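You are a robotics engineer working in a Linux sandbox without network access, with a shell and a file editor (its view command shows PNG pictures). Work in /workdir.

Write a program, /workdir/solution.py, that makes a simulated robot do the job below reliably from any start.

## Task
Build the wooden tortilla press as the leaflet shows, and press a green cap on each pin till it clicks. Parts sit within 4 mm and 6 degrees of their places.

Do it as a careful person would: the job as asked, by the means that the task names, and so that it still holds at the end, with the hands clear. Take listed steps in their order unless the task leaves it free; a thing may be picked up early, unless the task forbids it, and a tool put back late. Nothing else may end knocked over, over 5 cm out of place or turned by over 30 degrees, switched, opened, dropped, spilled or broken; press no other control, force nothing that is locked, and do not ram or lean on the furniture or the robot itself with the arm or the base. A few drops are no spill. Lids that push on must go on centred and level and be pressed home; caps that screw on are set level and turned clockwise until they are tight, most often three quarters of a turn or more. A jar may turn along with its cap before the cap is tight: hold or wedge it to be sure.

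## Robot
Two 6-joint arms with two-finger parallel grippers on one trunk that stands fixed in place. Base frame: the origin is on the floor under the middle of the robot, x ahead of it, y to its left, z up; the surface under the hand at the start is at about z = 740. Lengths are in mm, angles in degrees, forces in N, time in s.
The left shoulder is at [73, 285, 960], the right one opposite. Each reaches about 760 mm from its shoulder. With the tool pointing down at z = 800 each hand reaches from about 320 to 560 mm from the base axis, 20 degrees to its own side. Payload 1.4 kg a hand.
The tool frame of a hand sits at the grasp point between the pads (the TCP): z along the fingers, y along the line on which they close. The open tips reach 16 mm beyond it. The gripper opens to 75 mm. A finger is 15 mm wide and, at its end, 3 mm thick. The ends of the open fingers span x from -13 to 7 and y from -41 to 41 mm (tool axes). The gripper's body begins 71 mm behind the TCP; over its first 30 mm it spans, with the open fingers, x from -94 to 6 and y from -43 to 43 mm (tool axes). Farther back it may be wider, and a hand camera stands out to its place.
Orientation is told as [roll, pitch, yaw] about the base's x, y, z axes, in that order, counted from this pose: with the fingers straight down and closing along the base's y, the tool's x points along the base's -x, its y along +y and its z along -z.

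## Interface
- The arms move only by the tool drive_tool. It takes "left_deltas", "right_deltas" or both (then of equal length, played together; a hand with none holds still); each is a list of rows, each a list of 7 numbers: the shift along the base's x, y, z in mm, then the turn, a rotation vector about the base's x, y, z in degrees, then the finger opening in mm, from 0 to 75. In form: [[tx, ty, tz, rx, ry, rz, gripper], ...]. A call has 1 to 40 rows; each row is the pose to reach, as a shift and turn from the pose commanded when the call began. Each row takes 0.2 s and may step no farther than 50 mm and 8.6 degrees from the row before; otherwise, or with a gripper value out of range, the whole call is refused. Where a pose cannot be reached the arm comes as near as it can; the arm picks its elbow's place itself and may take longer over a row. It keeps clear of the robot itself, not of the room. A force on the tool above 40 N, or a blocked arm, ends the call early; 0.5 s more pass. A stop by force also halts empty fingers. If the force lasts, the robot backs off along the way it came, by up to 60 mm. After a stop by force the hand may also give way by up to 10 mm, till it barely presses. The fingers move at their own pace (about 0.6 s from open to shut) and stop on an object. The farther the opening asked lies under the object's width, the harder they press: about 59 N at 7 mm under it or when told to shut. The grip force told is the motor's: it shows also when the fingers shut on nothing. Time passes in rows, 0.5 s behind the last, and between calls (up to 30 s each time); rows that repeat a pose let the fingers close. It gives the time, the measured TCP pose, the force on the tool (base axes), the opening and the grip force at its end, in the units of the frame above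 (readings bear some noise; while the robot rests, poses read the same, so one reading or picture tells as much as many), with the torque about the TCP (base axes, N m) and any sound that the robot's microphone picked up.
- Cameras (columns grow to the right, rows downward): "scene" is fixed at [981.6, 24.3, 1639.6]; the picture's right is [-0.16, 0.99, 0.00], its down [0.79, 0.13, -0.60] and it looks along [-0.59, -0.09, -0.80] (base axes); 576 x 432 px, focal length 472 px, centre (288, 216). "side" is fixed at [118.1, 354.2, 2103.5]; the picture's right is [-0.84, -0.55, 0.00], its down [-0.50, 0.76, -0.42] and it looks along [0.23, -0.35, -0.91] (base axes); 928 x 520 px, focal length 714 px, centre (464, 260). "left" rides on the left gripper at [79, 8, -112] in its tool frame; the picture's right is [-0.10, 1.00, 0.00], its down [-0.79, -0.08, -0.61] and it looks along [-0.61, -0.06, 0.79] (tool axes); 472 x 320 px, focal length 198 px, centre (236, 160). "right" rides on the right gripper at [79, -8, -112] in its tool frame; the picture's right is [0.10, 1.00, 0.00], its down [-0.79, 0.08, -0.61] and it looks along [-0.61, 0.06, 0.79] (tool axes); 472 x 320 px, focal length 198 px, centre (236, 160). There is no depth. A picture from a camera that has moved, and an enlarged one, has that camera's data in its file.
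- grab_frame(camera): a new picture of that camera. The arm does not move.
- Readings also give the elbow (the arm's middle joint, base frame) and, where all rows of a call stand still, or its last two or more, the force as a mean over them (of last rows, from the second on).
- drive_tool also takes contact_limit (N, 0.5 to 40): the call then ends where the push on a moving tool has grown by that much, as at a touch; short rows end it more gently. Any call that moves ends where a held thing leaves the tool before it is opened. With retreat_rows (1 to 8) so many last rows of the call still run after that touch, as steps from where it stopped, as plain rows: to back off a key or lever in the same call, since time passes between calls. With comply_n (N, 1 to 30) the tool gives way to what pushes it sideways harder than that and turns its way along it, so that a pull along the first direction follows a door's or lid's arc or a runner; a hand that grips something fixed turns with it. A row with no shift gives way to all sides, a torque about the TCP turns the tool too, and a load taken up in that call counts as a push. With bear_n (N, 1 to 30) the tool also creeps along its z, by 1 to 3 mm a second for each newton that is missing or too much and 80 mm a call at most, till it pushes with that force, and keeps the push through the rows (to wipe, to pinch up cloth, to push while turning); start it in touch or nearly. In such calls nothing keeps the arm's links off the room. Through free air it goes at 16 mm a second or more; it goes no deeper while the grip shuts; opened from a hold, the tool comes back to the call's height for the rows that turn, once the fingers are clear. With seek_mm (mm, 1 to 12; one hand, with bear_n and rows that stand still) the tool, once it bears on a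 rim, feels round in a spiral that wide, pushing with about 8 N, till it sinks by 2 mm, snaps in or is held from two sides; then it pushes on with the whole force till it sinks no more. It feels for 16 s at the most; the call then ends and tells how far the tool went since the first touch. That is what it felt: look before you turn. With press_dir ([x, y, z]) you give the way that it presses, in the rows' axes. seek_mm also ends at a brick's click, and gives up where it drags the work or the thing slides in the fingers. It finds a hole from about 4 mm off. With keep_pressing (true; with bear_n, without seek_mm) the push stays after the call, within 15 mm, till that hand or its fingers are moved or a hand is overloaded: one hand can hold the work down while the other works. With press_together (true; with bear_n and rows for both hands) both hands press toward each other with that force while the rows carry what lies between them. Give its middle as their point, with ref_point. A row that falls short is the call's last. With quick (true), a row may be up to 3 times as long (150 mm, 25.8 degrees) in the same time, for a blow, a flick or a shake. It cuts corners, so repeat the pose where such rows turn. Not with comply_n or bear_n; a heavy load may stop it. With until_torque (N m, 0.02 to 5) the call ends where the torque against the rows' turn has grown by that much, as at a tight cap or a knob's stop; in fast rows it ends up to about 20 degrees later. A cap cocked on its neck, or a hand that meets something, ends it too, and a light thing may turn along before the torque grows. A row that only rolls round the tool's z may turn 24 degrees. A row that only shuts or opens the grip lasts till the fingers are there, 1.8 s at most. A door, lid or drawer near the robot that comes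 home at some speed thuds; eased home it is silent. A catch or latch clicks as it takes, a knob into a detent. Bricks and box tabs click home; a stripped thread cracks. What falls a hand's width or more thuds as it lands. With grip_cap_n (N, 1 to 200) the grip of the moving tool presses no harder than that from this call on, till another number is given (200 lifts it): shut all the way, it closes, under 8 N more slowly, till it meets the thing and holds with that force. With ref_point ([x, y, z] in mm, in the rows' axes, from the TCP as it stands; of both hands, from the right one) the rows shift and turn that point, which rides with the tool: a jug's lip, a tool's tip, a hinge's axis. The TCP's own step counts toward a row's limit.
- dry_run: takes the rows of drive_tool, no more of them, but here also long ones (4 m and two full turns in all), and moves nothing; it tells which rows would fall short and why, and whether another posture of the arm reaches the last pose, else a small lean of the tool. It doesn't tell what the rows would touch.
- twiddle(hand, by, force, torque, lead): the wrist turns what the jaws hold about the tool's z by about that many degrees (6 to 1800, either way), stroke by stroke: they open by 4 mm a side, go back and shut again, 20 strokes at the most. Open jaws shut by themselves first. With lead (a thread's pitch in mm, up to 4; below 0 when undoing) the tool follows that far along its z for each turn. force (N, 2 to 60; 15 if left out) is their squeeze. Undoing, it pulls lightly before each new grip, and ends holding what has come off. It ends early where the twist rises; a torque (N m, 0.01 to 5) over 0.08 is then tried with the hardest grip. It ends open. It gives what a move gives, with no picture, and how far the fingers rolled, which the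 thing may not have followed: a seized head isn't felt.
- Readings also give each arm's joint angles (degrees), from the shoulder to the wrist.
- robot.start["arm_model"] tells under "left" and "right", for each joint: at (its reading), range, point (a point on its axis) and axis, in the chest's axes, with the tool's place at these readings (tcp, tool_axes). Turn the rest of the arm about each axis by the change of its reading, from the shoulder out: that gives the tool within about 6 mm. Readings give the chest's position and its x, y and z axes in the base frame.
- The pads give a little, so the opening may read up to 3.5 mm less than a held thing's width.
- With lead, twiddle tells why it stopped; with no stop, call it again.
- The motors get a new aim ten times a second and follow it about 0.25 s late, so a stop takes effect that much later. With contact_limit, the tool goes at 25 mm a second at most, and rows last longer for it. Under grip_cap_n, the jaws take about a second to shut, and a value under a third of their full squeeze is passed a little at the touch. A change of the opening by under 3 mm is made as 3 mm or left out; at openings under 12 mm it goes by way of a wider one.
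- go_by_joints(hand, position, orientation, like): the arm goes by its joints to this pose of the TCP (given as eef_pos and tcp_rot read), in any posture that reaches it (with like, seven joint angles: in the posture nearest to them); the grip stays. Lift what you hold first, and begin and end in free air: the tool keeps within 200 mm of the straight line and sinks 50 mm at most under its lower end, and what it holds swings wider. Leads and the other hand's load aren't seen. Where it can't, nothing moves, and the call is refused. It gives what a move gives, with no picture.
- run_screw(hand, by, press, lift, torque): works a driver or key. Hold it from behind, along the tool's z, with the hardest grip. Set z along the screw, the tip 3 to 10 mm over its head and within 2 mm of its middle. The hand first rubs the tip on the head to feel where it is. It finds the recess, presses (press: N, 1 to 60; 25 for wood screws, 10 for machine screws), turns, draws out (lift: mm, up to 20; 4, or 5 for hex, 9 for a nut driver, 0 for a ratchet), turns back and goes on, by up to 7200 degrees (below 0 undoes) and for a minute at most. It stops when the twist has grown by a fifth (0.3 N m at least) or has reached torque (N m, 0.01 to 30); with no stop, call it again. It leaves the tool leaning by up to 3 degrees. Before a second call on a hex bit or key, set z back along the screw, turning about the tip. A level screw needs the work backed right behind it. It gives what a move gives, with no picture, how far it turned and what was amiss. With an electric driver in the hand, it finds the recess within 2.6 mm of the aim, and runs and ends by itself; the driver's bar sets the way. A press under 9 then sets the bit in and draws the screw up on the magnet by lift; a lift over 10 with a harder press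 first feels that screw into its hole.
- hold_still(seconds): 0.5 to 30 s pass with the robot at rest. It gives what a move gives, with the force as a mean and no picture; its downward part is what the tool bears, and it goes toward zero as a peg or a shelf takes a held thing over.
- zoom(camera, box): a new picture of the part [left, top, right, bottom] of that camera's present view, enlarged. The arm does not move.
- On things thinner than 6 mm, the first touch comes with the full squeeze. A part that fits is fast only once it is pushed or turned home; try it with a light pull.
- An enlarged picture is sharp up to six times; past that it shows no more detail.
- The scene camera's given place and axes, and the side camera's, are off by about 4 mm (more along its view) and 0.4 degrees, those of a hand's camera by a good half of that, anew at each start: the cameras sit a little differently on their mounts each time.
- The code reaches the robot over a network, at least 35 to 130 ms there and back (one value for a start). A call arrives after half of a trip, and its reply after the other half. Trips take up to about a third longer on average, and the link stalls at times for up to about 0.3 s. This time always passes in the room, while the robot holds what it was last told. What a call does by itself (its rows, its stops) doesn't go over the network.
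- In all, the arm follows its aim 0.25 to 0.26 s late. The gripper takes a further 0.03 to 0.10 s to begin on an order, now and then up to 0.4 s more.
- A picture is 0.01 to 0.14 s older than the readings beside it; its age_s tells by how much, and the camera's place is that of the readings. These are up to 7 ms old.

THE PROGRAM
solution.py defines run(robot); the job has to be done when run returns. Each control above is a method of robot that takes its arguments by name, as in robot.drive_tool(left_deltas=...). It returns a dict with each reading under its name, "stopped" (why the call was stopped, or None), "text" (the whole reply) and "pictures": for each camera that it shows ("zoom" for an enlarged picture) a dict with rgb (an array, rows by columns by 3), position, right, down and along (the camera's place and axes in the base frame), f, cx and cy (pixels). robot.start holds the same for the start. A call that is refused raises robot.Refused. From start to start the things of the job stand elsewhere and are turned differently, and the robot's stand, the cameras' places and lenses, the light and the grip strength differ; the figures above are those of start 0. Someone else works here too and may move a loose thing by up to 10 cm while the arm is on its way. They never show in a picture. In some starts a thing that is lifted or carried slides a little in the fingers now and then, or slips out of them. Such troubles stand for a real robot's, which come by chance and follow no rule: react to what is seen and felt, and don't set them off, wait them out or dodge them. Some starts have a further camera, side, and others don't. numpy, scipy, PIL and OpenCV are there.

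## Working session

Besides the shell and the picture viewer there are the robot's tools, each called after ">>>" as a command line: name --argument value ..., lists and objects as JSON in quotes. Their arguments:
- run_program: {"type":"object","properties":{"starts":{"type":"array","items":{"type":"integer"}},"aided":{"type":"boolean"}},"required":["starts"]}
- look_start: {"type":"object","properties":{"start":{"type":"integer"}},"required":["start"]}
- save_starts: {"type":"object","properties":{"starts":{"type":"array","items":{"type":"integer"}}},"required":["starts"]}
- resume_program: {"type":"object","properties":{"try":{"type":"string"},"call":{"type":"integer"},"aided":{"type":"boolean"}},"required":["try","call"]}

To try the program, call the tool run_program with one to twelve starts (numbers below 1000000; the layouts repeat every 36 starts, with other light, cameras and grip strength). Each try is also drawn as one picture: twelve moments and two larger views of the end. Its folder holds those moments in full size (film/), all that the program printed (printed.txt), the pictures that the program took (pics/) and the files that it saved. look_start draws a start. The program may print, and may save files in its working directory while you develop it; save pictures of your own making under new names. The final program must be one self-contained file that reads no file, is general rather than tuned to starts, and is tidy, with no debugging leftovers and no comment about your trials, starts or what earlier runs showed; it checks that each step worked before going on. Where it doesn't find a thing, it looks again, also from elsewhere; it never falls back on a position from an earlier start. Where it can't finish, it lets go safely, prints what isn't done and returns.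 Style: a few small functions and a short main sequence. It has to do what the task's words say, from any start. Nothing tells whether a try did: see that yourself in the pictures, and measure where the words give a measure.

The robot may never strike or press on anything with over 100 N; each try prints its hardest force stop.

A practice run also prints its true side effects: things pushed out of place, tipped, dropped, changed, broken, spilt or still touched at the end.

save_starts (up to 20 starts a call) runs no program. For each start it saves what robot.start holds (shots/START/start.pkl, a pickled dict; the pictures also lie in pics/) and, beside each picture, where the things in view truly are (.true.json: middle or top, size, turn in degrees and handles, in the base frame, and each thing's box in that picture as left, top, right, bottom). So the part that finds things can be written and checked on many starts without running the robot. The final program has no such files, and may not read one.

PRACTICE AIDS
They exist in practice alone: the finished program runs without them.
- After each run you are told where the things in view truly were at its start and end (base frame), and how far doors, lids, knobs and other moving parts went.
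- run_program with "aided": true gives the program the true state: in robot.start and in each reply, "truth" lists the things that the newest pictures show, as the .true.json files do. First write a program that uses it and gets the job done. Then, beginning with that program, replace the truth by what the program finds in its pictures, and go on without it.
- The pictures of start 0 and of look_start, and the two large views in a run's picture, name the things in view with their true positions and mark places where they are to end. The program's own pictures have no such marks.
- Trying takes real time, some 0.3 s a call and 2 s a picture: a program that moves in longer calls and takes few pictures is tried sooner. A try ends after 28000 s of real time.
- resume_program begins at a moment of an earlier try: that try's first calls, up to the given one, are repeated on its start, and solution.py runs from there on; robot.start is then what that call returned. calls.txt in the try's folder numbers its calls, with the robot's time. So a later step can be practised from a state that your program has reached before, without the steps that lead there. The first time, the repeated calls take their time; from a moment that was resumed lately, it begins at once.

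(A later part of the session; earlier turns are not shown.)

```bash
cd /workdir && cat lib/l_handle.py
```

```text
# ---------------------------------------------------------------- handling

def slippage(arm):
    """How far the held part may have slid and swung between the fingers."""
    slopes = leverage(arm.grasp(), PINCH)
    return slopes @ spread((2.5, 0.7, 2.5), (0.8, 4, 0.8)) @ slopes.T


def pick(rig, move, way_out):
    arm, part = move.arm, move.part
    park(rig, rig.other(arm))
    arm.grip, rig.busy = opening(move.width, move.skew), part
    travel(rig, arm, arm.solve(skewed(part.T @ move.grip, move.skew) @ BACK))
    confirm(rig, arm, part, spread(2.5, 2.5))
    tool = skewed(part.T @ move.grip, move.skew)
    settle(rig, arm, tool @ BACK, HERE, (6, 3, 15, 4, 4, 4))
    glide(rig, arm, tool)
    settle(rig, arm, tool, HERE, (1.5, 1.2, 1.2, 1.5, 1.5, 1.5))
    note('  arrive', gap(tool, arm.tool))
    set_grip(rig, arm, 0)
    note('  width', arm.width)
    if not min(move.width, TENON) - 4 < arm.width < move.width + 4:
        raise Setback(f'the fingers missed the {part.name}')
    part.local = arm.tool @ inv(nudge(move.grip, gap(tool, arm.tool) * (1, 0, 1, 0, 1, 0)))
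    part.attach(arm.camera)
    arm.held, part.cov = part, spread(1, 0.7)
    glide(rig, arm, moved(arm.tool, way_out), pace=7)
    confirm(rig, arm, part, slippage(arm) * (1 + abs(move.skew) / 10))


def release(rig, arm):
    """Lets the support take what the hand holds, opens the fingers and draws them back."""
    part, arm.held = arm.held, None
    rig.drive({arm: np.linspace(arm.aim, arm.q, 3)[1:]})
    if part:
        part.attach(None)
    tool = arm.tool
    if arm.grip == 0:
        set_grip(rig, arm, arm.width + SLACK * (arm.width > 3) + 0.1)
    glide(rig, arm, tool @ BACK)


def put_down(rig, arm, target):
    part = arm.held
    travel(rig, arm, arm.solve(moved(target, 25 * Z) @ inv(arm.grasp())))
    confirm(rig, arm, part, slippage(arm))
    glide(rig, arm, moved(target, 3 * Z), arm.grasp())
    settle(rig, arm, moved(target, 3 * Z), arm.grasp(), (3, 3, 3, 1, 1, 1))
    glide(rig, arm, moved(part.T, (target[2, 3] - part.T[2, 3] - 1.5) * Z), arm.grasp(), pace=2)
    release(rig, arm)
    confirm(rig, arm, part, spread(2, 2))


def set_aside(rig, job, arm):
    """Puts down what the arm holds on a free place that it can reach; if need be, lets go just above it."""
    part, grip = arm.held, inv(arm.grasp())
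    places = resting_places(rig, part, job.turns, 600)
    for T in np.vstack([moved(places, height * Z) for height in (0, 10, 25)]):
        if np.isfinite(arm.strain(arm.solve(T @ grip))) and crowding(rig, arm, part, T @ grip, arm.width, LIFT) < 1.5:
            return put_down(rig, arm, T)
    raise Setback(f'no place to put the {part.name} down')


def drag(rig, arm, post, tool, shift):
    """Draws a lying post along with a fingertip in its hole."""
    park(rig, rig.other(arm))
    arm.grip, rig.busy = 0.0, post
    travel(rig, arm, arm.solve(post.T @ tool @ BACK))
    confirm(rig, arm, post, spread(2.5, 2.5))
    hole = post.T @ tool @ PINCH
    glide(rig, arm, moved(hole, 4 * Z), PINCH)
    settle(rig, arm, moved(hole, 3 * Z), PINCH, [1.5] * 6)
    glide(rig, arm, hole, PINCH, -4 * Z, 1)
    glide(rig, arm, moved(hole, shift), PINCH, 1.6 * unit(shift) - 4 * Z, 3)
    post.local = moved(post.T, ((arm.tool @ PINCH - hole)[:3, 3]) * (1, 1, 0))
    glide(rig, arm, arm.tool @ BACK)
    confirm(rig, arm, post, spread(4, 8))


def bring(rig, job):
    """Takes a part to the job's place, changing the grip on the way where that is needed."""
    parts = job.candidates(rig)
    for _ in range(8):
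        move = best_move(rig, parts, job)
        parts = [move.part] if move else parts
        if move is None and (arm := rig.holder(parts[0])):
            set_aside(rig, job, arm)
        elif move is None:
            drag(rig, *best_drag(rig, [part for part in parts if 'post' in part.name], job))
        elif not move.arm.held:
            pick(rig, move, job.lift(rig, move.part))
        elif move.final:
            return move
        else:
            put_down(rig, move.arm, move.target)
    raise Setback(f'no good grip on the {job.name}')


class Fitting:
    """A held part on its way into a job's place; its tip is the point that goes in first."""

    def __init__(self, rig, job, move):
        self.rig, self.arm, self.job = rig, move.arm, job
        self.turn = pose(turn=rotvec(inv(job.seat(rig)) @ move.target))
        self.way, self.long = rig.stage.T[:3, :3] @ job.way, move.part.shape.half.max() > 80
        self.within = np.r_[0.6 + 0.9 * np.abs(job.way), [0.45 if self.long else 1] * 3]

    def goal(self, left):
        return moved(self.job.seat(self.rig) @ self.turn @ pose(self.job.lead), -left * self.way)

    def tip(self):
        return self.arm.grasp() @ pose(self.job.lead)

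    def offset(self):
        return (self.goal(0) - self.arm.tool @ self.tip())[:3, 3]

    def left(self):
        return self.offset() @ self.way

    def hover(self):
        travel(self.rig, self.arm, self.arm.solve(self.goal(self.job.depth + 12) @ inv(self.tip())))

    def look(self, doubt):
        confirm(self.rig, self.arm, self.arm.held, doubt, self.goal(self.job.depth)[:3, 3], self.job.supports(self.rig))

    def advance(self, aside, force, end):
        """Goes on in short steps till the part is in or catches."""
        while (before := self.left()) > end:
            target = moved(self.goal(max(before - 7.5, -0.5 if self.long else -1.5)), aside)
            if before > self.job.depth - 1:
                creep(self.rig, self.arm, target, self.tip(), self.within, force)
            else:
                glide(self.rig, self.arm, target, self.tip(), force, 2)
            if self.long and before > self.job.depth - 6:
                self.look(slippage(self.arm) / 4)
            note('    step', gap(self.goal(0), self.arm.tool @ self.tip()))
            if before - self.left() < min(2, before - end) or norm(np.cross(self.offset(), self.way)) > 3.5:
                return

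    def sideways(self):
        """How far a long part, which nothing guides lengthwise, is off its place."""
        if self.long:
            self.look(slippage(self.arm) / 4)
        note('    sideways', self.offset())
        return self.long * abs(self.offset() @ self.rig.stage.T[:3, 1])

    def insert(self, end, tries):
        """Lines the part up and slides it in till that much is left; where it catches, backs off, looks and tries again."""
        rig, arm, left, veer = self.rig, self.arm, self.job.depth, STILL
        self.look(slippage(arm))
        for stalls in range(tries):
            ahead = np.clip(left, 0, self.job.depth) + (4 if self.long else 2.7)
            glide(rig, arm, self.goal(ahead), self.tip(), pace=3)
            self.look(slippage(arm) / 9)
            aside = np.cross(self.way, RANDOM.normal(0, 0.2 * min(stalls, 5), 3)) * (left > 3.5) - veer
            settle(rig, arm, moved(self.goal(ahead), aside), self.tip(), self.within)
            note('  lined up', gap(self.goal(0), arm.tool @ self.tip()), aside)
            self.advance(aside, self.way * min(stalls, 5) * (ahead < self.job.depth and not self.long), end)
            if (left := self.left()) < end + 1.5 + self.long * min(1.5 * stalls, 5) and self.sideways() < 1.3 + 0.08 * stalls:
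                return
            strayed = left * self.way - self.offset() - aside
            veer = np.clip(0.4 * veer + 0.6 * strayed, -2, 2) * (self.long and left > self.job.depth - 3)
        raise Setback(f'the {arm.held.name} does not go in')
```

```bash
cd /workdir && cat lib/m_cap.py lib/n_main.py lib/z_run.py
```

```text
# ---------------------------------------------------------------- pushing hard

DEEP_GRIPS = grips(Y, X, 20, [-44 * X], range(-50, 51, 10), 12) + grips(Y, -Z, 20, [-41 * X], range(-40, 41, 10), 5)
HEAD_GRIPS = all_round(DEEP_GRIPS, X, 10), all_round(grips(Y, -Z, 20, [-41 * X], range(-50, 51, 5), 3), X, 5)
RACK_GRIPS = grips(X, -Z, 44, np.outer((-110, -70, -15, 0, 15), Y), range(-60, 61, 10), 10)
NEARER = np.array([(-50, -66, 0), (-68, -92, 0), (-90, -114, 0)])  # where the board goes when a hand is short of reach


def firm_holds(rig, arm, part, ways, force):
    """Those ways to grip a part for which the arm has room and reach; first come the best for a push with the force."""
    holds, width = np.array([way[0] for way in ways]), ways[0][1]
    tools = part.T @ holds
    costs = push_costs(arm, tools, part.T[:3, 3], force) + arm.strain(arm.solve(tools)) + arm.strain(arm.solve(tools @ BACK))
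    for k in np.argsort(costs)[:np.isfinite(costs).sum()]:
        if crowding(rig, arm, part, tools[k], width, STILL) < 0.7 + 0.3 * rig.setbacks:
            yield holds[k]


def pin_holds(rig, arm, pin):
    for ways in HEAD_GRIPS:
        yield from firm_holds(rig, arm, pin, ways, HARDEST_PUSH * rig.stage.T[:3, 0])


def take_hold(rig, arm, tool, width, berth=STILL):
    """Eases the open fingers round a thing that must not be disturbed, keeping off by the berth at first, and shuts them."""
    glide(rig, arm, moved(tool, berth) @ pose(-18 * Z))
    settle(rig, arm, moved(tool, berth) @ pose(-18 * Z), HERE, (1.5, 1.5, 2, 2, 2, 2))
    glide(rig, arm, moved(tool, berth), pace=3)
    settle(rig, arm, tool, HERE, (1.5, 1, 1.5, 2, 2, 2))
    set_grip(rig, arm, 0)
    note('  width', arm.width, gap(tool, arm.tool))
    if abs(arm.width - width) > 4:
        raise Setback('the fingers missed their hold')


def pulse(force):
    return np.interp((1, 2, 3, 4, 4, 4, 4, 3, 2, 1, 0), (0, 4), (min(force, 8), force))


def push(rig, forces, *hands):
    """Has the hands, each given by its arm, posture, way to push and tip, push with one force after the other."""
    aims = {arm: q + arm.give(q, np.outer(forces, way), tip) for arm, q, way, tip in hands}
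    rig.drive({arm: np.clip(path, LOWER + 3, UPPER - 3) for arm, path in aims.items()})


def follow_board(rig, most):
    """Measures where the board has got to, by that shift at most; what stands on it has come along."""
    stage, before, trials = rig.stage, rig.stage.T, []
    riders = [part for part in rig.placed() if not rig.holder(part) and floor_under(part.T[None, :3, 3], [stage])[0] > 0]
    views = [rig.snap(camera, before[:3, 3], 600) for camera in rig.fixed]
    for shift in np.linspace(most, STILL, 1 + int(norm(most) / 8)):
        stage.local, stage.cov = moved(before, shift), spread((7, 7, 0.01), (0.01, 0.01, 1.5))
        trials.append((agreement(fit(views, [stage], [stage], [stage] + rig.placed()), stage)[0], stage.local))
    stage.local = best_of(trials)[1]
    note('  board', gap(rig.table.T, stage.T), most, best_of(trials)[0])
    for part in riders:
        part.local = stage.T @ inv(before) @ part.T


def take_rack(rig, way):
    """Grips the board's rack with the fingers trailing, so that a pull that way keeps them on it; returns arm and hold."""
    rack, offers = Body('rack', None, rig.stage.T @ pose((45, -210, 13.8))), []
    for arm in (arm for arm in rig.arms if not arm.held):
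        for hold in firm_holds(rig, arm, rack, RACK_GRIPS, HARDEST_PUSH * way):
            postures = arm.solve(moved(tool := rack.T @ hold, np.outer((0, 40, 80, 100), way)))
            if np.isfinite(arm.strain(postures)).all() and clearance(arm.solids(postures, 44), [rig.laundry]).min() > 25:
                offers.append((hold[1, 3] / 600 - tool[:3, 2] @ way, arm, tool))
    if not offers:
        raise Setback('no way to take the board')
    _, arm, tool = best_of(offers)
    note('rack', arm.name, inv(rack.T) @ tool[:, 3], tool[:3, 2])
    park(rig, rig.other(arm))
    arm.grip = opening(44)
    travel(rig, arm, arm.solve(tool @ BACK))
    observe(rig, rig.glance(arm, tool[:3, 3], 250))
    take_hold(rig, arm, tool, 35)
    return arm, inv(rig.stage.T) @ tool


def slide_board(rig, shift):
    """Draws the work board along in short tugs, till it lies that far from where it was at first."""
    def to_go():
        return carry(rig.table.T, [shift])[0] - rig.stage.T[:3, 3]

    if norm(to_go()) < 20:
        return
    way, force, step = unit(to_go()), 15, 0
    arm, hold = take_rack(rig, way)
    while (left := to_go() @ way) > max(6, step / 2) and force < HARDEST_PUSH + 6:
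        before = arm.tool
        try:
            push(rig, pulse(force), (arm, arm.solve(moved(rig.stage.T @ hold, 8 * way - 2 * Z)), way, HERE))
        finally:
            follow_board(rig, (arm.tool - before)[:3, 3] * (1, 1, 0))
        note('  slide', force, left, gap(rig.stage.T @ hold, arm.tool))
        step = left - to_go() @ way
        force += 1.5 * (step < 4)
    release(rig, arm)
    follow_board(rig, STILL)


def make_room(rig, job):
    """Notes where the hand can be that backs a cap's pin, after sliding the board nearer if a hand is short of reach."""
    arm, pin, job.helpers = rig.arms[job.place[1] > 0], job.hosts[0].part, ()
    for shift, enough in zip(NEARER, (12, 2, 1)):
        if norm(shift) > norm(gap(rig.table.T, rig.stage.T)[:3]):
            cramped = arm is rig.right and len(list(pin_holds(rig, arm, pin))) < enough
            if not cramped and best_move(rig, job.candidates(rig), job):
                break
            slide_board(rig, shift)
    if not (holds := list(pin_holds(rig, arm, pin))):
        raise Setback('no way to back the pin')
    job.helpers = arm.solids(arm.solve(pin.T @ holds), opening(20))


def brace(rig, job, pin, arms):
    """Takes the job's pin by its head from the front, and slides it home; returns the arm, and the pin's pose in it."""
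    for arm, hold in ((arm, hold) for arm in arms for hold in pin_holds(rig, arm, pin)):
        postures = arm.solve(pin.T @ hold @ np.array([HERE, BACK]))
        if clearance(arm.solids(postures, opening(20)), rig.other(arm).solids()).min() > 25:
            break
    else:
        raise Setback('no way to back the pin')
    arm.grip = opening(20)
    note('brace', arm.name, (pin.T @ hold)[:3, 2], (pin.T @ hold)[:3, 1], postures[0])
    travel(rig, arm, postures[1])
    confirm(rig, arm, pin, spread(1.5, 1.5))
    take_hold(rig, arm, pin.T @ hold, 20, -4 * pin.T[:3, 0])
    tip = inv(arm.tool) @ pin.T
    glide(rig, arm, moved(pin.T, rig.stage.T[:3, 0] * (3 + job.left(rig, pin.T))), tip, pace=2)
    pin.local = arm.tool @ tip
    return arm, tip


def press(fitting, other, backing):
    """Gives cap and pin ever harder pushes against each other till the cap clicks, and eases off again."""
    rig, arm, backer = fitting.rig, fitting.arm, (other, other.solve(other.tool), -1.05 * fitting.way, backing)

    def squeeze(forces):
        push(rig, forces, (arm, arm.solve(fitting.goal(fitting.left()) @ inv(fitting.tip())), fitting.way, fitting.tip()), backer)
        note('    push', max(forces), gap(fitting.goal(0), arm.tool @ fitting.tip()), rig.clicked())

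    for force in range(4, HARDEST_PUSH + 5, 2):
        squeeze(pulse(force))
        if rig.clicked():
            break
    squeeze((6, 4, 2, 0))
    if not rig.clicked():
        raise Setback('the cap does not click')


# ---------------------------------------------------------------- the job

def fit_part(rig, job):
    """Fetches a part and puts it in the job's place; a cap is pressed on while the other hand backs its pin."""
    if job.name == 'cap':
        make_room(rig, job)
    move = bring(rig, job)
    fitting = Fitting(rig, job, move)
    fitting.hover()
    if job.name == 'cap':
        other, backing = brace(rig, job.hosts[0], job.hosts[0].part, [rig.other(move.arm)])
        fitting.insert(4, 5)
        press(fitting, other, backing)
        release(rig, move.arm)
        release(rig, other)
    else:
        fitting.insert(max(0.8, job.left(rig, move.target) - 2.5), 12)
        release(rig, move.arm)
    confirm(rig, move.arm, move.part, spread(1.5, 1.5), None, job.supports(rig))


def push_home(rig, job):
    """Slides a pin home that is through both posts but stands out."""
    for pin in job.candidates(rig):
        if pin.name == 'pin' and not rig.holder(pin) and job.engages(rig, pin) and job.left(rig, pin.T) < 24:
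            for arm in rig.arms:
                park(rig, arm)
            arm, _ = brace(rig, job, pin, rig.arms[::-1] if job.place[1] > 0 else rig.arms)
            rig.busy = pin
            release(rig, arm)
            confirm(rig, arm, pin, spread(2.5, 2.5), None, job.supports(rig))


def draw_back(rig, job, arm):
    """Gets a hand out of the work, with the part that it still holds, unless that is a cap which has clicked."""
    if arm.held and arm.width > 5 and not (job.name == 'cap' and rig.clicked()):
        if job.engages(rig, arm.held):
            glide(rig, arm, moved(arm.tool, job.way_out(rig, arm.held.T)))
    elif arm.held or clearance(arm.solids(arm.q[None]), rig.things())[0] < 6:
        release(rig, arm)


def recover(rig, job):
    """After a setback, frees the hands, and has the part looked for again that they were busy with."""
    for arm in sorted(rig.arms, key=lambda arm: arm.held is None):
        draw_back(rig, job, arm)
    part = rig.busy
    if part and (arm := rig.holder(part)):
        park(rig, rig.other(arm))
        remeasure(rig, arm, part, 3 * slippage(arm))
    elif part:
        for arm in rig.arms:
            rise(rig, arm)
        part.hunches = [part.T, job.seat(rig) @ inv(job.nearest_turn(rig, part))]
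        part.local = rig.busy = None


def complete(rig, job):
    """Does one step of the leaflet; after a setback, tries again in another way."""
    rig.heard, rig.busy = [], None
    for rig.setbacks in range(10):
        try:
            note('JOB', job.name, job.place, rig.setbacks)
            rig.laundry.local = moved(rig.table.T, -10 * max(0, rig.setbacks - 2) * Z)
            if rig.setbacks:
                recover(rig, job)
            find_parts(rig)
            for action in (push_home, fit_part, push_home):
                if not job.check(rig):
                    action(rig, job)
            if job.check(rig):
                return
        except (Setback, rig.robot.Refused, ValueError) as trouble:
            note('SETBACK', trouble, *([__import__('traceback').format_exc()] if isinstance(trouble, ValueError) else []))
            print(f'{job.name}: {trouble}')
    raise Setback(f'the {job.name} could not be fitted')


def next_job(rig, jobs):
    """The next step of the leaflet; of the posts, those that stand upright go first."""
    left = [job for job in jobs if job.part is None]
    easy = [job for job in left if 'post' in job.name and any(abs(part.T[2, 2]) > 0.9 for part in job.candidates(rig))]
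    return (easy or left or [None])[0]


def stand_clear(rig, job):
    """Frees the hands and takes them away from the work."""
    for arm in rig.arms * 3:
        with contextlib.suppress(Setback, rig.robot.Refused, ValueError):
            draw_back(rig, job, arm)
            if arm.held:
                set_aside(rig, job, arm)
            park(rig, arm)


def tidy_up(rig, job):
    """Slides the board back, if it has been moved, and leaves the hands clear."""
    for rig.setbacks in range(4):
        stand_clear(rig, job)
        with contextlib.suppress(Setback, rig.robot.Refused, ValueError):
            slide_board(rig, STILL)
    stand_clear(rig, job)


def run(robot):
    rig, jobs = Rig(robot), leaflet_steps()
    try:
        find_stage(rig)
        while job := next_job(rig, jobs):
            complete(rig, job)
    except (Setback, robot.Refused) as trouble:
        print(f'Stopped: {trouble}.')
    left = [job for job in jobs if job.part is None]
    if rig.stage.local is not None:
        tidy_up(rig, (left or jobs)[0])
    print('Not fitted: ' + ', '.join(job.name for job in left) if left else 'The press is built, and both caps clicked.')
```

```bash
cd /workdir && cat lib/a_geometry.py lib/b2_parts.py lib/d_arm.py lib/e_rig.py
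```

```text
"""Builds the wooden tortilla press: posts, lid, pin, lever, pin, caps.

The cameras match the edges of known shapes, which places the parts and calibrates the arms.
Lengths are in mm and angles in degrees; a pose is a 4x4 matrix in the base frame.
"""
import contextlib
import dataclasses
import functools
import itertools

import cv2
import numpy as np
from numpy.linalg import inv, norm
from scipy.linalg import block_diag
from scipy.spatial.transform import Rotation

X, Y, Z = np.eye(3)
RAD = np.pi / 180
RANDOM = np.random.default_rng(0)


class Setback(Exception):
    """A step did not work out."""


# ---------------------------------------------------------------- geometry

def pose(shift=(0, 0, 0), turn=(0, 0, 0)):
    """Pose(s) from shift(s) and rotation vector(s)."""
    shift, turn = np.broadcast_arrays(np.asarray(shift, float), np.asarray(turn, float))
    T = np.zeros(shift.shape[:-1] + (4, 4))
    T[..., :3, :3] = Rotation.from_rotvec(turn.reshape(-1, 3) * RAD).as_matrix().reshape(shift.shape + (3,))
    T[..., :3, 3], T[..., 3, 3] = shift, 1
    return T


def spin(axis, angle):
    return pose(turn=np.multiply.outer(angle, axis))


def rotvec(T):
    R = T[..., :3, :3]
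    return Rotation.from_matrix(R.reshape(-1, 3, 3)).as_rotvec().reshape(R.shape[:-1]) / RAD


def gap(A, B):
    """Shift and turn that lead from A to B, in A's axes."""
    D = inv(A) @ B
    return np.concatenate([D[..., :3, 3], rotvec(D)], -1)


def nudge(T, step):
    return T @ pose(step[..., :3], step[..., 3:])


def carry(T, points):
    """Points (n, 3) as placed by the pose(s) T."""
    return np.asarray(points, float) @ T[..., :3, :3].swapaxes(-1, -2) + T[..., None, :3, 3]


def moved(T, shift):
    return pose(shift) @ T


def unit(v):
    return v / np.maximum(norm(v, axis=-1, keepdims=True), 1e-9)


def spread(shift, turn):
    """Covariance of a pose from its deviations in shift and in turn."""
    return np.diag(np.r_[np.broadcast_to(shift, 3), np.broadcast_to(turn, 3)] ** 2.0)


def grid(*axes):
    return np.array(list(itertools.product(*axes)), float)


# ---------------------------------------------------------------- the parts

LIGHT, DARK = ((0.18, 0.12), (-0.34, 0.15)), ((0.42, 0.16), (-0.25, 0.2))
RED, GREEN, WHITE = ((0.78, 0.18), (-0.09, 0.11)), ((-0.34, 0.09), (-0.36, 0.1)), ((0.07, 0.12), (-0.1, 0.12))
PINCH = pose((-3, 0, 8))  # the pads' middle in the tool's frame


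class Part(Body):
    """A loose thing, with its hue, the ways it can rest and be gripped, and its weight in N."""

    def __init__(self, name, shape, hue, rests, grips=(), weight=0):
        super().__init__(name, shape)
        self.hue, self.weight = hue, weight
        self.hunches, self.unsure, self.fitted = [], False, False
        self.grips, self.widths, self.costs = (np.array([grip[k] for grip in grips]) for k in range(3))
        radius = norm(shape.skin, axis=1).max()
        self.grain, self.guesses = 4 if radius < 200 else 8, 40 if radius < 60 else 12
        self.yaw_step = min(20, 2.2 * self.grain / radius / RAD)
        self.slides = pose(np.outer((-0.4, -0.2, 0.2, 0.4), shape.half * (shape.half == shape.half.max())))
        self.rests = grounded(shape, pose(turn=rests))
        leans = [spin(axis, angle) @ T for T in self.rests for axis in (X, Y) for angle in (-25, 25)]
        self.leans = grounded(shape, np.array(leans))


def grounded(shape, poses):
    return moved(poses, -carry(poses, shape.skin)[..., 2].min(-1)[:, None] * Z)


def grips(closing, down, width, points, tilts, reach, cost=0.0):
    """Tool poses in a part's frame whose fingers reach that far down past a point, with their widths and costs.

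    A positive tilt leans the hand toward its camera.
    """
    ends, found = gripper_shape(0).skin[gripper_shape(0).skin[:, 2] > -1], []
    for sign, point, tilt in itertools.product((1, -1), points, tilts):
        axes = np.array([np.cross(sign * closing, down), sign * closing, down]).T
        T = pose(point, rotvec(axes)) @ spin(Y, -tilt) @ inv(PINCH)
        T = moved(T, (reach - ((carry(T, ends) - point) @ down).max()) * down)
        found.append((T, width, cost + ((tilt - 10) / 60) ** 2))
    return found


def all_round(ways, axis, step):
    return [(S @ T, *rest) for S in spin(axis, np.arange(0, 360, step)) for T, *rest in ways]


def make_post(name, height, hue):
    top, spots = [height / 2 * Z], np.outer((height / 2 - 18, 0, 20 - height / 2), Z)
    ways = grips(X, -Z, 14, top, range(-60, 61, 10), 26) + grips(Y, -Z, 32, top, range(-60, 61, 10), 26)
    flat = grips(X, Y, 14, spots, range(-30, 46, 15), 12)
    for roll, reach in ((0, 5), (-10, 2), (10, 2)):
        down, across, _ = spin(Z, roll)[:3, :3].T
        flat += grips(across, down, 32, spots, (-30, -15, 0, 15, 25, 35, 45), reach, abs(roll) / 7)
    rests = [0 * X, 180 * X, 90 * X, -90 * X, 90 * Y, -90 * Y]
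    return Part(name, post_shape(height), hue, rests, ways + all_round(flat, Z, 180), height / 350)


def make_lid():
    ways = grips(X, -Z, 28, [(0, y, 35) for y in (4, -12, 20)], range(-30, 51, 10), 10)
    return Part('lid', lid_shape(), DARK, [0 * X], ways, 4.0)


def make_lever():
    ways = grips(X, -Z, 28, np.outer((0, -30, 30), Y), range(-30, 51, 10), 8)
    return Part('lever', lever_shape(), DARK, [0 * X, 90 * Y], all_round(ways, Y, 180), 1.3)


def make_pin():
    ways = grips(Y, -Z, 20, [-39 * X], range(-10, 51, 10), 7.5)
    return Part('pin', pin_shape(), RED, [0 * X], all_round(ways, X, 45), 0.35)


def make_cap():
    ways = grips(Y, -Z, 20, [3 * X, 8 * X], range(-45, 46, 15), 7.5)
    return Part('cap', cap_shape(), GREEN, [0 * X, 90 * Y, -90 * Y], all_round(ways, X, 45), 0.1)


def make_leaflet():
    return Part('leaflet', leaflet_shape(), WHITE, [-60 * Y])


def make_parts():
    posts = [make_post(*kind) for kind in [('tall post', 99.8, DARK)] * 2 + [('short post', 74.6, LIGHT)] * 2]
    return [make_leaflet(), make_lid(), make_lever(), make_pin(), make_pin(), make_cap(), make_cap(), *posts]


# ---------------------------------------------------------------- the arms

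LOWER = np.array([-148, -88, 2, -88, 2, -118.])
UPPER = np.array([173, 118, 175, 88, 178, 118.])
FRICTION = np.array([0.28, 0.45, 0.3, 0.65, 0.68, 0.5])  # degrees by which a joint trails its aim
LOAD_FRICTION = np.array([0, 0.085, 0.07, 0.15, 0.15, 0])  # and by how many more for each N m
JUMP = np.array([0.06, 0.15, 0.25, 0.18, 0.15, 0.18])  # degrees by which a sticking joint misses a short step
STIFFNESS = np.array([80, 80, 80, 10, 10, 10]) * 1000 * RAD  # N mm for each degree
WRIST_TO_TOOL = pose((44, 0, 166.3))
LINK_SHAPES = {1: Shape([((-45, -50, -40), (45, 50, 305))], pitch=40), 2: Shape([((-100, -45, -35), (35, 45, 280))], pitch=40),
               3: Shape([((-70, -38, 35), (70, 38, 108)), ((-35, -45, -35), (35, 45, 40))], pitch=25),
               6: Shape([((-14, -14, -126), (78, 14, -108)), ((74, -21, -134), (100, 21, -103))])}
UPPER_ARM, FOREARM, STRAIGHT = 264, np.hypot(60, 245), np.arctan2(60, 245) / RAD
# an arm's errors: of its joints, of its stand, of its camera's mount, and a bias in the place that it takes itself to be at
OFFSET, DRIFT, SAG, PLAY, BASE, MOUNT, BIAS = (slice(k, k + 6) for k in range(0, 39, 6))
USUAL = np.r_[[0] * 12, 0, 0.04, 0.03, 0.35, 0.65, 0, [0] * 6, 0, 0, 0, 0, -0.8, 0, [0] * 9]
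DOUBTS = np.r_[0.7, 0.8, 0.8, 3, 3, 3, 0.2, 0.09, 0.08, 0.13, 0.12, 0.09, 0.01, 0.05, 0.08, 0.25, 0.35, 0.1, [0.08] * 6,
               8, 8, 4, 0.6, 0.5, 0.6, 2.5, 2.5, 2.5, 0.3, 0.3, 0.3, 4, 4, 2]


@functools.cache
def gripper_shape(width):
    boxes = [((-96, -52, -86), (9, 52, -58)), ((-92, -30, -140), (-14, 30, -86))]
    for back, front in itertools.pairwise((-58, -46, -37, -28, -20, -12, -6, 0, 5, 10, 13, 16)):
        heel = np.interp(back, (-51, -37, -22, 0, 16), (-93, -55, -40, -20, -7))
        thickness = np.interp(back, (-55, 0, 16), (27, 7, 3))
        boxes += [((heel, y, back), (7, y + thickness, front)) for y in (width / 2, -width / 2 - thickness)]
    return Shape(boxes)


def weight_torques(q):
    """Roughly what the arm's own weight asks of each joint, in N m."""
    upper, fore, hand = np.moveaxis(np.cumsum(q[..., 1:4], -1) * RAD, -1, 0)
    side = (q[..., 4] - 90) * RAD
    wrist = (1.07 + 0.55 * np.cos(side)) * np.sin(hand)
    elbow = wrist + 4.9 * np.sin(fore) - 1.4 * np.cos(fore)
    return np.stack([0 * side, elbow + 8.5 * np.sin(upper), elbow, wrist, 0.55 * np.cos(hand) * np.sin(side), 0 * side], -1)


def picture_pose(picture):
    axes = np.array([picture['right'], picture['down'], picture['along']]).T
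    return pose(picture['position'], rotvec(axes))


def leverage(T, frame):
    """How the pose T moves, in its own axes, when a frame that carries it shifts and turns in that frame's axes."""
    R, place = np.hsplit((inv(T) @ frame)[:3], [3])
    return np.block([[R, np.cross(place, R, axis=0) * RAD], [0 * R, R]])


class Arm:
    """One arm: its kinematics, and a running estimate of how far it truly is from what its motors read."""

    def __init__(self, name, start):
        self.name, self.sign = name, 1 if name == 'right' else -1
        self.stand = pose((60, -300 * self.sign, 960))
        self.axes = (self.sign * Z, Y, Y, Y, self.sign * X, self.sign * Z)
        self.errors, self.cov = USUAL, self.first_doubts()
        self.mount = inv(self.told_pose(start)) @ picture_pose(start['pictures'][name])
        self.camera = Body(name)
        self.q = np.delete(start[name + '_joint angles'], 2)
        self.lean, self.drags, self.grip, self.held = np.zeros(6), np.zeros((2, 6)), 75.0, None
        self.read(start)
        self.aim, self.adrift = self.q, False

    def first_doubts(self):
        """The errors' covariance; the bias is about what cancels the joints' offsets for a hand that points down."""
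        frames, ties = self.frames(np.array([0, 20, 90, 70, 90, 0]), self.stand), np.eye(len(DOUBTS))
        ties[BIAS, OFFSET] = -self.jacobian(frames, pose(frames[-1][:3, 3]))[:3]
        return ties * DOUBTS ** 2 @ ties.T

    def told_pose(self, reply):
        T = pose(reply[self.name + '_eef_pos'])
        T[:3, :3] = Rotation.from_euler('xyz', reply[self.name + '_tcp_rot'], degrees=True).as_matrix() * (-1, 1, -1)
        return T

    def frames(self, q, stand):
        """The frames of the six joints and of the tool."""
        shifts = ((0, 0, 0), (20, 0, 0), (0, 0, 264), (-60, 0, 245), (0, 0, 74), (0, 0, 0))
        angles = np.moveaxis(q - (0, 0, 0, 0, 90, 0), -1, 0)
        steps = [pose(shift, np.multiply.outer(angle, axis)) for shift, angle, axis in zip(shifts, angles, self.axes)]
        return list(itertools.accumulate([stand, *steps, WRIST_TO_TOOL], np.matmul))[1:]

    def ideal_tool(self, q):
        return self.frames(q, self.stand)[-1]

    def bend(self, q):
        """True joint angles less the read ones."""
        e = self.errors
        return e[OFFSET] + e[DRIFT] + e[SAG] * weight_torques(q) + e[PLAY] * self.lean

    def true_stand(self):
        return moved(nudge(self.stand, self.errors[BASE]), self.errors[BIAS])

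    def outward(self, swing):
        return np.stack([np.cos(swing * RAD), self.sign * np.sin(swing * RAD), 0 * swing], -1)

    def true_frames(self, q):
        """As the elbow straightens, the bias costs the arm more and more of its length."""
        frames = self.frames(q + self.bend(q), self.true_stand())
        span = (frames[3] - frames[1])[..., :3, 3]
        loss = (self.outward(q[..., 0]) @ self.errors[BIAS]) ** 2 / 4 / np.maximum(UPPER_ARM + FOREARM - norm(span, axis=-1), 4)
        for frame in frames[3:]:
            frame[..., :3, 3] -= loss[..., None] * unit(span)
        return frames

    def jacobian(self, frames, T):
        return np.array([leverage(T, frame)[:, 3:] @ axis for frame, axis in zip(frames, self.axes)]).T

    def solve(self, T):
        """Joint readings at which the tool truly stands at the pose(s) T; NaN where it cannot."""
        W = inv(self.true_stand()) @ T @ inv(WRIST_TO_TOOL)
        x, y, z = np.moveaxis(W[..., :3, 3], -1, 0)
        swing = np.arctan2(y, x)
        M = spin(Z, -swing / RAD) @ W
        pitch = np.arctan2(M[..., 0, 2], M[..., 2, 2]) % (2 * np.pi)
        out, up = np.hypot(x, y) - 20 - 74 * np.sin(pitch), z - 74 * np.cos(pitch)
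        slack, bias = UPPER_ARM + FOREARM - np.hypot(out, up), self.outward(self.sign * swing / RAD) @ self.errors[BIAS]
        span = UPPER_ARM + FOREARM - (slack + np.sign(slack) * np.sqrt(np.maximum(slack ** 2 - bias ** 2, 0))) / 2
        cosine = (span ** 2 - UPPER_ARM ** 2 - FOREARM ** 2) / (2 * UPPER_ARM * FOREARM)
        fold = np.arccos(np.clip(cosine, -1, 1))
        shoulder = np.arctan2(out, up) - np.arctan2(FOREARM * np.sin(fold), UPPER_ARM + FOREARM * cosine)
        elbow = fold + STRAIGHT * RAD
        q = np.stack([self.sign * swing, shoulder, elbow, pitch - shoulder - elbow,
                      np.pi / 2 - self.sign * np.arcsin(np.clip(M[..., 1, 2], -1, 1)),
                      self.sign * np.arctan2(M[..., 1, 0], M[..., 1, 1])], -1) / RAD
        return np.where(np.abs(cosine)[..., None] < 1, q - self.bend(q), np.nan)

    def strain(self, q):
        """How near postures are to the joints' limits and to a stretched elbow; infinite if too near."""
        fold = np.maximum(14, 6.2 * np.sqrt(np.abs(self.outward(q[..., 0]) @ self.errors[BIAS])))
        room = np.nan_to_num(np.minimum(q - LOWER - np.multiply.outer(fold + 6, (0, 0, 1, 0, 0, 0)), UPPER - q))
        return np.where(room.min(-1) > 6, np.exp(np.minimum(6 - room, 0) / 10).sum(-1), np.inf)

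    def read(self, reply):
        """Takes in a reply's readings; the tool's read pose refines the rounded joint angles."""
        q = np.delete(reply[self.name + '_joint angles'], 2)
        frames = self.frames(q, self.stand)
        rows = np.vstack([np.eye(6), self.jacobian(frames, frames[-1]) * np.repeat([[0.4], [1]], 3, 0)])
        miss = gap(frames[-1], self.told_pose(reply)) * np.repeat([0.4, 1], 3)
        q = q + np.linalg.lstsq(rows, np.r_[np.zeros(6), miss], rcond=None)[0]
        keep = np.ones(len(DOUBTS))
        keep[DRIFT] = np.exp(-norm(q - self.q) / 25)
        self.errors, self.cov = self.errors * keep, self.cov * np.outer(keep, keep) + np.diag(DOUBTS ** 2 * (1 - keep ** 2))
        self.lean = np.where(np.abs(q - self.q) > 0.15, np.sign(q - self.q), self.lean)
        self.q, self.width = q, reply[self.name + '_width']
        self.told = reply[self.name + '_eef_pos'], reply[self.name + '_tcp_rot']
        self.predict()

    def predict(self):
        frames = self.true_frames(self.q)
        self.tool = frames[-1]
        self.expected = self.camera.local = nudge(self.tool @ self.mount, self.errors[MOUNT])
        J, base = self.jacobian(frames, self.expected), leverage(self.expected, self.true_stand())
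        way, slack = self.outward(self.q[0]), max(129 * (1 - np.cos((self.q[2] - STRAIGHT) * RAD)), 4)
        bias = base[:, :3] @ (np.eye(3) - np.outer(way, way) * (way @ self.errors[BIAS]) / (2 * slack))
        self.slopes = np.hstack([J, J, J * weight_torques(self.q), J * self.lean, base, np.eye(6), bias])
        self.camera.cov = self.slopes @ self.cov @ self.slopes.T + spread(0.1, 0.02)

    def expect(self, T):
        """Sets the camera to about where a picture shows it; a surprise is put down to the present posture."""
        self.predict()
        miss = gap(self.expected, T)
        self.cov[DRIFT, DRIFT] += np.diag(DOUBTS[DRIFT] ** 2) * np.clip(miss @ inv(self.camera.cov) @ miss / 3 - 5, 0, 40)
        self.predict()
        self.camera.local = T

    def learn(self):
        """Passes what the pictures told of the camera's pose on to the estimate of the errors."""
        before = self.slopes @ self.cov @ self.slopes.T + spread(0.1, 0.02)
        gain = self.cov @ self.slopes.T @ inv(before)
        self.errors = self.errors + gain @ gap(self.expected, self.camera.local)
        self.cov = self.cov - gain @ (before - self.camera.cov) @ gain.T
        self.predict()

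    def solids(self, q=None, width=None):
        """The gripper and the links, at one posture or at many."""
        frames = self.true_frames(self.q if q is None else q)
        hand = Body(self.name, gripper_shape(round(self.width if width is None else width)), frames[-1])
        return [hand] + [Body(self.name, shape, frames[k]) for k, shape in LINK_SHAPES.items()]

    def lag(self, q, way):
        """By how much the joints trail their aims when they go that way, from -1 to 1."""
        learnt = self.drags[0] * (1 - way) / 2 + self.drags[1] * (1 + way) / 2
        torques = weight_torques(q) - self.give(q, np.zeros(3), PINCH) * STIFFNESS / 1000
        return way * (FRICTION + LOAD_FRICTION * np.abs(torques)) + learnt

    def give(self, q, force, tip):
        """How far beyond q the soft joints must aim to push with a force at the tip, and to bear the load."""
        frames = self.true_frames(q)
        loads = [(force, frames[-1] @ tip)]
        if self.held:
            loads.append((self.held.weight * Z, frames[-1] @ self.grasp()))
        torques = sum(np.stack([np.sum(np.cross(T[..., :3, 3] - frame[..., :3, 3], push) * (frame[..., :3, :3] @ axis), -1)
                                for frame, axis in zip(frames, self.axes)], -1) for push, T in loads)
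        return torques / STIFFNESS

    def grasp(self):
        """The held part's pose in the tool's frame."""
        return inv(self.tool) @ self.held.T


# ---------------------------------------------------------------- driving and looking

class Rig:
    """The robot with its two arms, its fixed cameras, and the things that it knows of."""

    def __init__(self, robot):
        self.robot, self.heard, self.setbacks, self.busy = robot, [], 0, None
        self.left, self.right = self.arms = [Arm(name, robot.start) for name in ('left', 'right')]
        self.lenses = robot.start['pictures']
        self.fixed = [Body(name, None, picture_pose(picture), spread(4, 0.4))
                      for name, picture in self.lenses.items() if name not in ('left', 'right')]
        self.stage, self.parts = Part('stage', stage_shape(), DARK, [0 * X]), make_parts()
        self.furniture, self.keep_out, self.table, self.laundry = [], [], None, None

    def other(self, arm):
        return self.left if arm is self.right else self.right

    def holder(self, part):
        return next((arm for arm in self.arms if arm.held is part), None)

    def placed(self):
        return [part for part in self.parts if part.local is not None]

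    def things(self):
        return self.furniture + self.keep_out + [self.stage] + self.placed()

    def obstacles(self, arm):
        return [thing for thing in self.things() if thing is not arm.held] + self.other(arm).solids()

    def clicked(self):
        return any('snap' in line or 'click' in line for line in self.heard)

    def hear(self, reply):
        self.heard += [line for line in reply['text'].splitlines() if line.startswith('heard')]
        if 'heard' in reply['text']: note('TEXT', [l for l in reply['text'].splitlines() if 'heard' in l])
        return reply

    def take(self, reply):
        for arm in self.arms:
            arm.read(reply)
        return self.hear(reply)

    def drive(self, paths, **options):
        """Plays lists of joint aims, one for each arm that is to move."""
        length = max(map(len, paths.values()))
        paths = {arm: np.array([arm.aim, *path] + [path[-1]] * (length - len(path))) for arm, path in paths.items()}
        splits = np.ceil(np.max([stride(arm, path, 46, 8) for arm, path in paths.items()], 0) + 1e-6)
        marks = np.concatenate([k + np.arange(1, n + 1) / n for k, n in enumerate(splits)])
        for first in range(0, len(marks), 40):
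            rows = {}
            for arm, path in paths.items():
                aims = np.array([np.interp(marks[first:first + 40], range(length + 1), joint) for joint in path.T]).T
                start, poses = arm.ideal_tool(arm.aim), arm.ideal_tool(aims)
                rows[arm.name + '_deltas'] = np.c_[poses[:, :3, 3] - start[:3, 3], rotvec(poses @ inv(start)),
                                                   np.full(len(aims), arm.grip)].tolist()
                arm.aim = aims[-1]
            reply = self.take(self.robot.drive_tool(**rows, **options))
            if reply['stopped'] or 'out of reach' in reply['text']:
                note('STOPPED', reply['stopped'], [line for line in reply['text'].split('\n') if not line.startswith(('left_', 'right_', 'chest'))])
                for arm in self.arms if reply['stopped'] else paths:
                    arm.aim, arm.adrift = arm.q, arm in paths
                for arm in paths:
                    self.regain(arm)
                raise Setback(reply['stopped'] or 'a move fell short')

    def regain(self, arm):
        """A call that ends early leaves the arm's aim in doubt; makes it aim at where it is, if the robot agrees."""
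        with contextlib.suppress(self.robot.Refused):
            aim, (position, orientation) = arm.q, arm.told
            self.take(self.robot.go_by_joints(hand=arm.name, position=list(position), orientation=list(orientation)))
            arm.aim, arm.adrift = aim, False

    def blockers(self, camera):
        return [body for arm in self.arms for body in arm.solids()[:1 if arm.camera is camera else None]]

    def snap(self, camera, point=None, span=None):
        """A view from the camera; with a span, enlarged to show about that many mm around the point."""
        blockers = self.blockers(camera)
        if span is None:
            return View(self.hear(self.robot.grab_frame(camera=camera.name))['pictures'][camera.name], camera, blockers)
        whole = View(self.lenses[camera.name], camera)
        (pixel,), (depth,) = whole.project(point[None])
        half = whole.size / 2 * np.clip(span * whole.f / depth / whole.size[1], 1 / 6, 1)
        pixel = np.clip(pixel, half, whole.size - half)
        box = np.round(np.r_[pixel - half, pixel + half]).tolist()
        return View(self.hear(self.robot.zoom(camera=camera.name, box=box))['pictures']['zoom'], camera, blockers)

    def glance(self, arm, point, span):
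        """A whole and an enlarged view from the hand's camera, once the arm has come to rest where it was last read."""
        for _ in range(5):
            views = [self.snap(arm.camera), self.snap(arm.camera, point, span)]
            if norm(views[1].told_place - (arm.ideal_tool(arm.q) @ arm.mount)[:3, 3]) < 2.2:
                break
            note('  restless', views[1].told_place - (arm.ideal_tool(arm.q) @ arm.mount)[:3, 3])
            self.take(self.robot.hold_still(seconds=0.7))
        return views


def stride(arm, postures, shift, turn):
    """How many times that shift or turn the tool moves from each posture to the next."""
    poses = arm.ideal_tool(postures)
    moves = gap(poses[:-1], poses[1:])
    return np.maximum(norm(moves[:, :3], axis=1) / shift, norm(moves[:, 3:], axis=1) / turn)


def steps(arm, start, end, shift=35, turn=7):
    """Postures from start to end, at most that many mm and degrees apart."""
    count = int(8 * stride(arm, np.linspace(start, end, 9), shift, turn).max()) + 1
    return list(np.linspace(start, end, count + 1)[1:])
```

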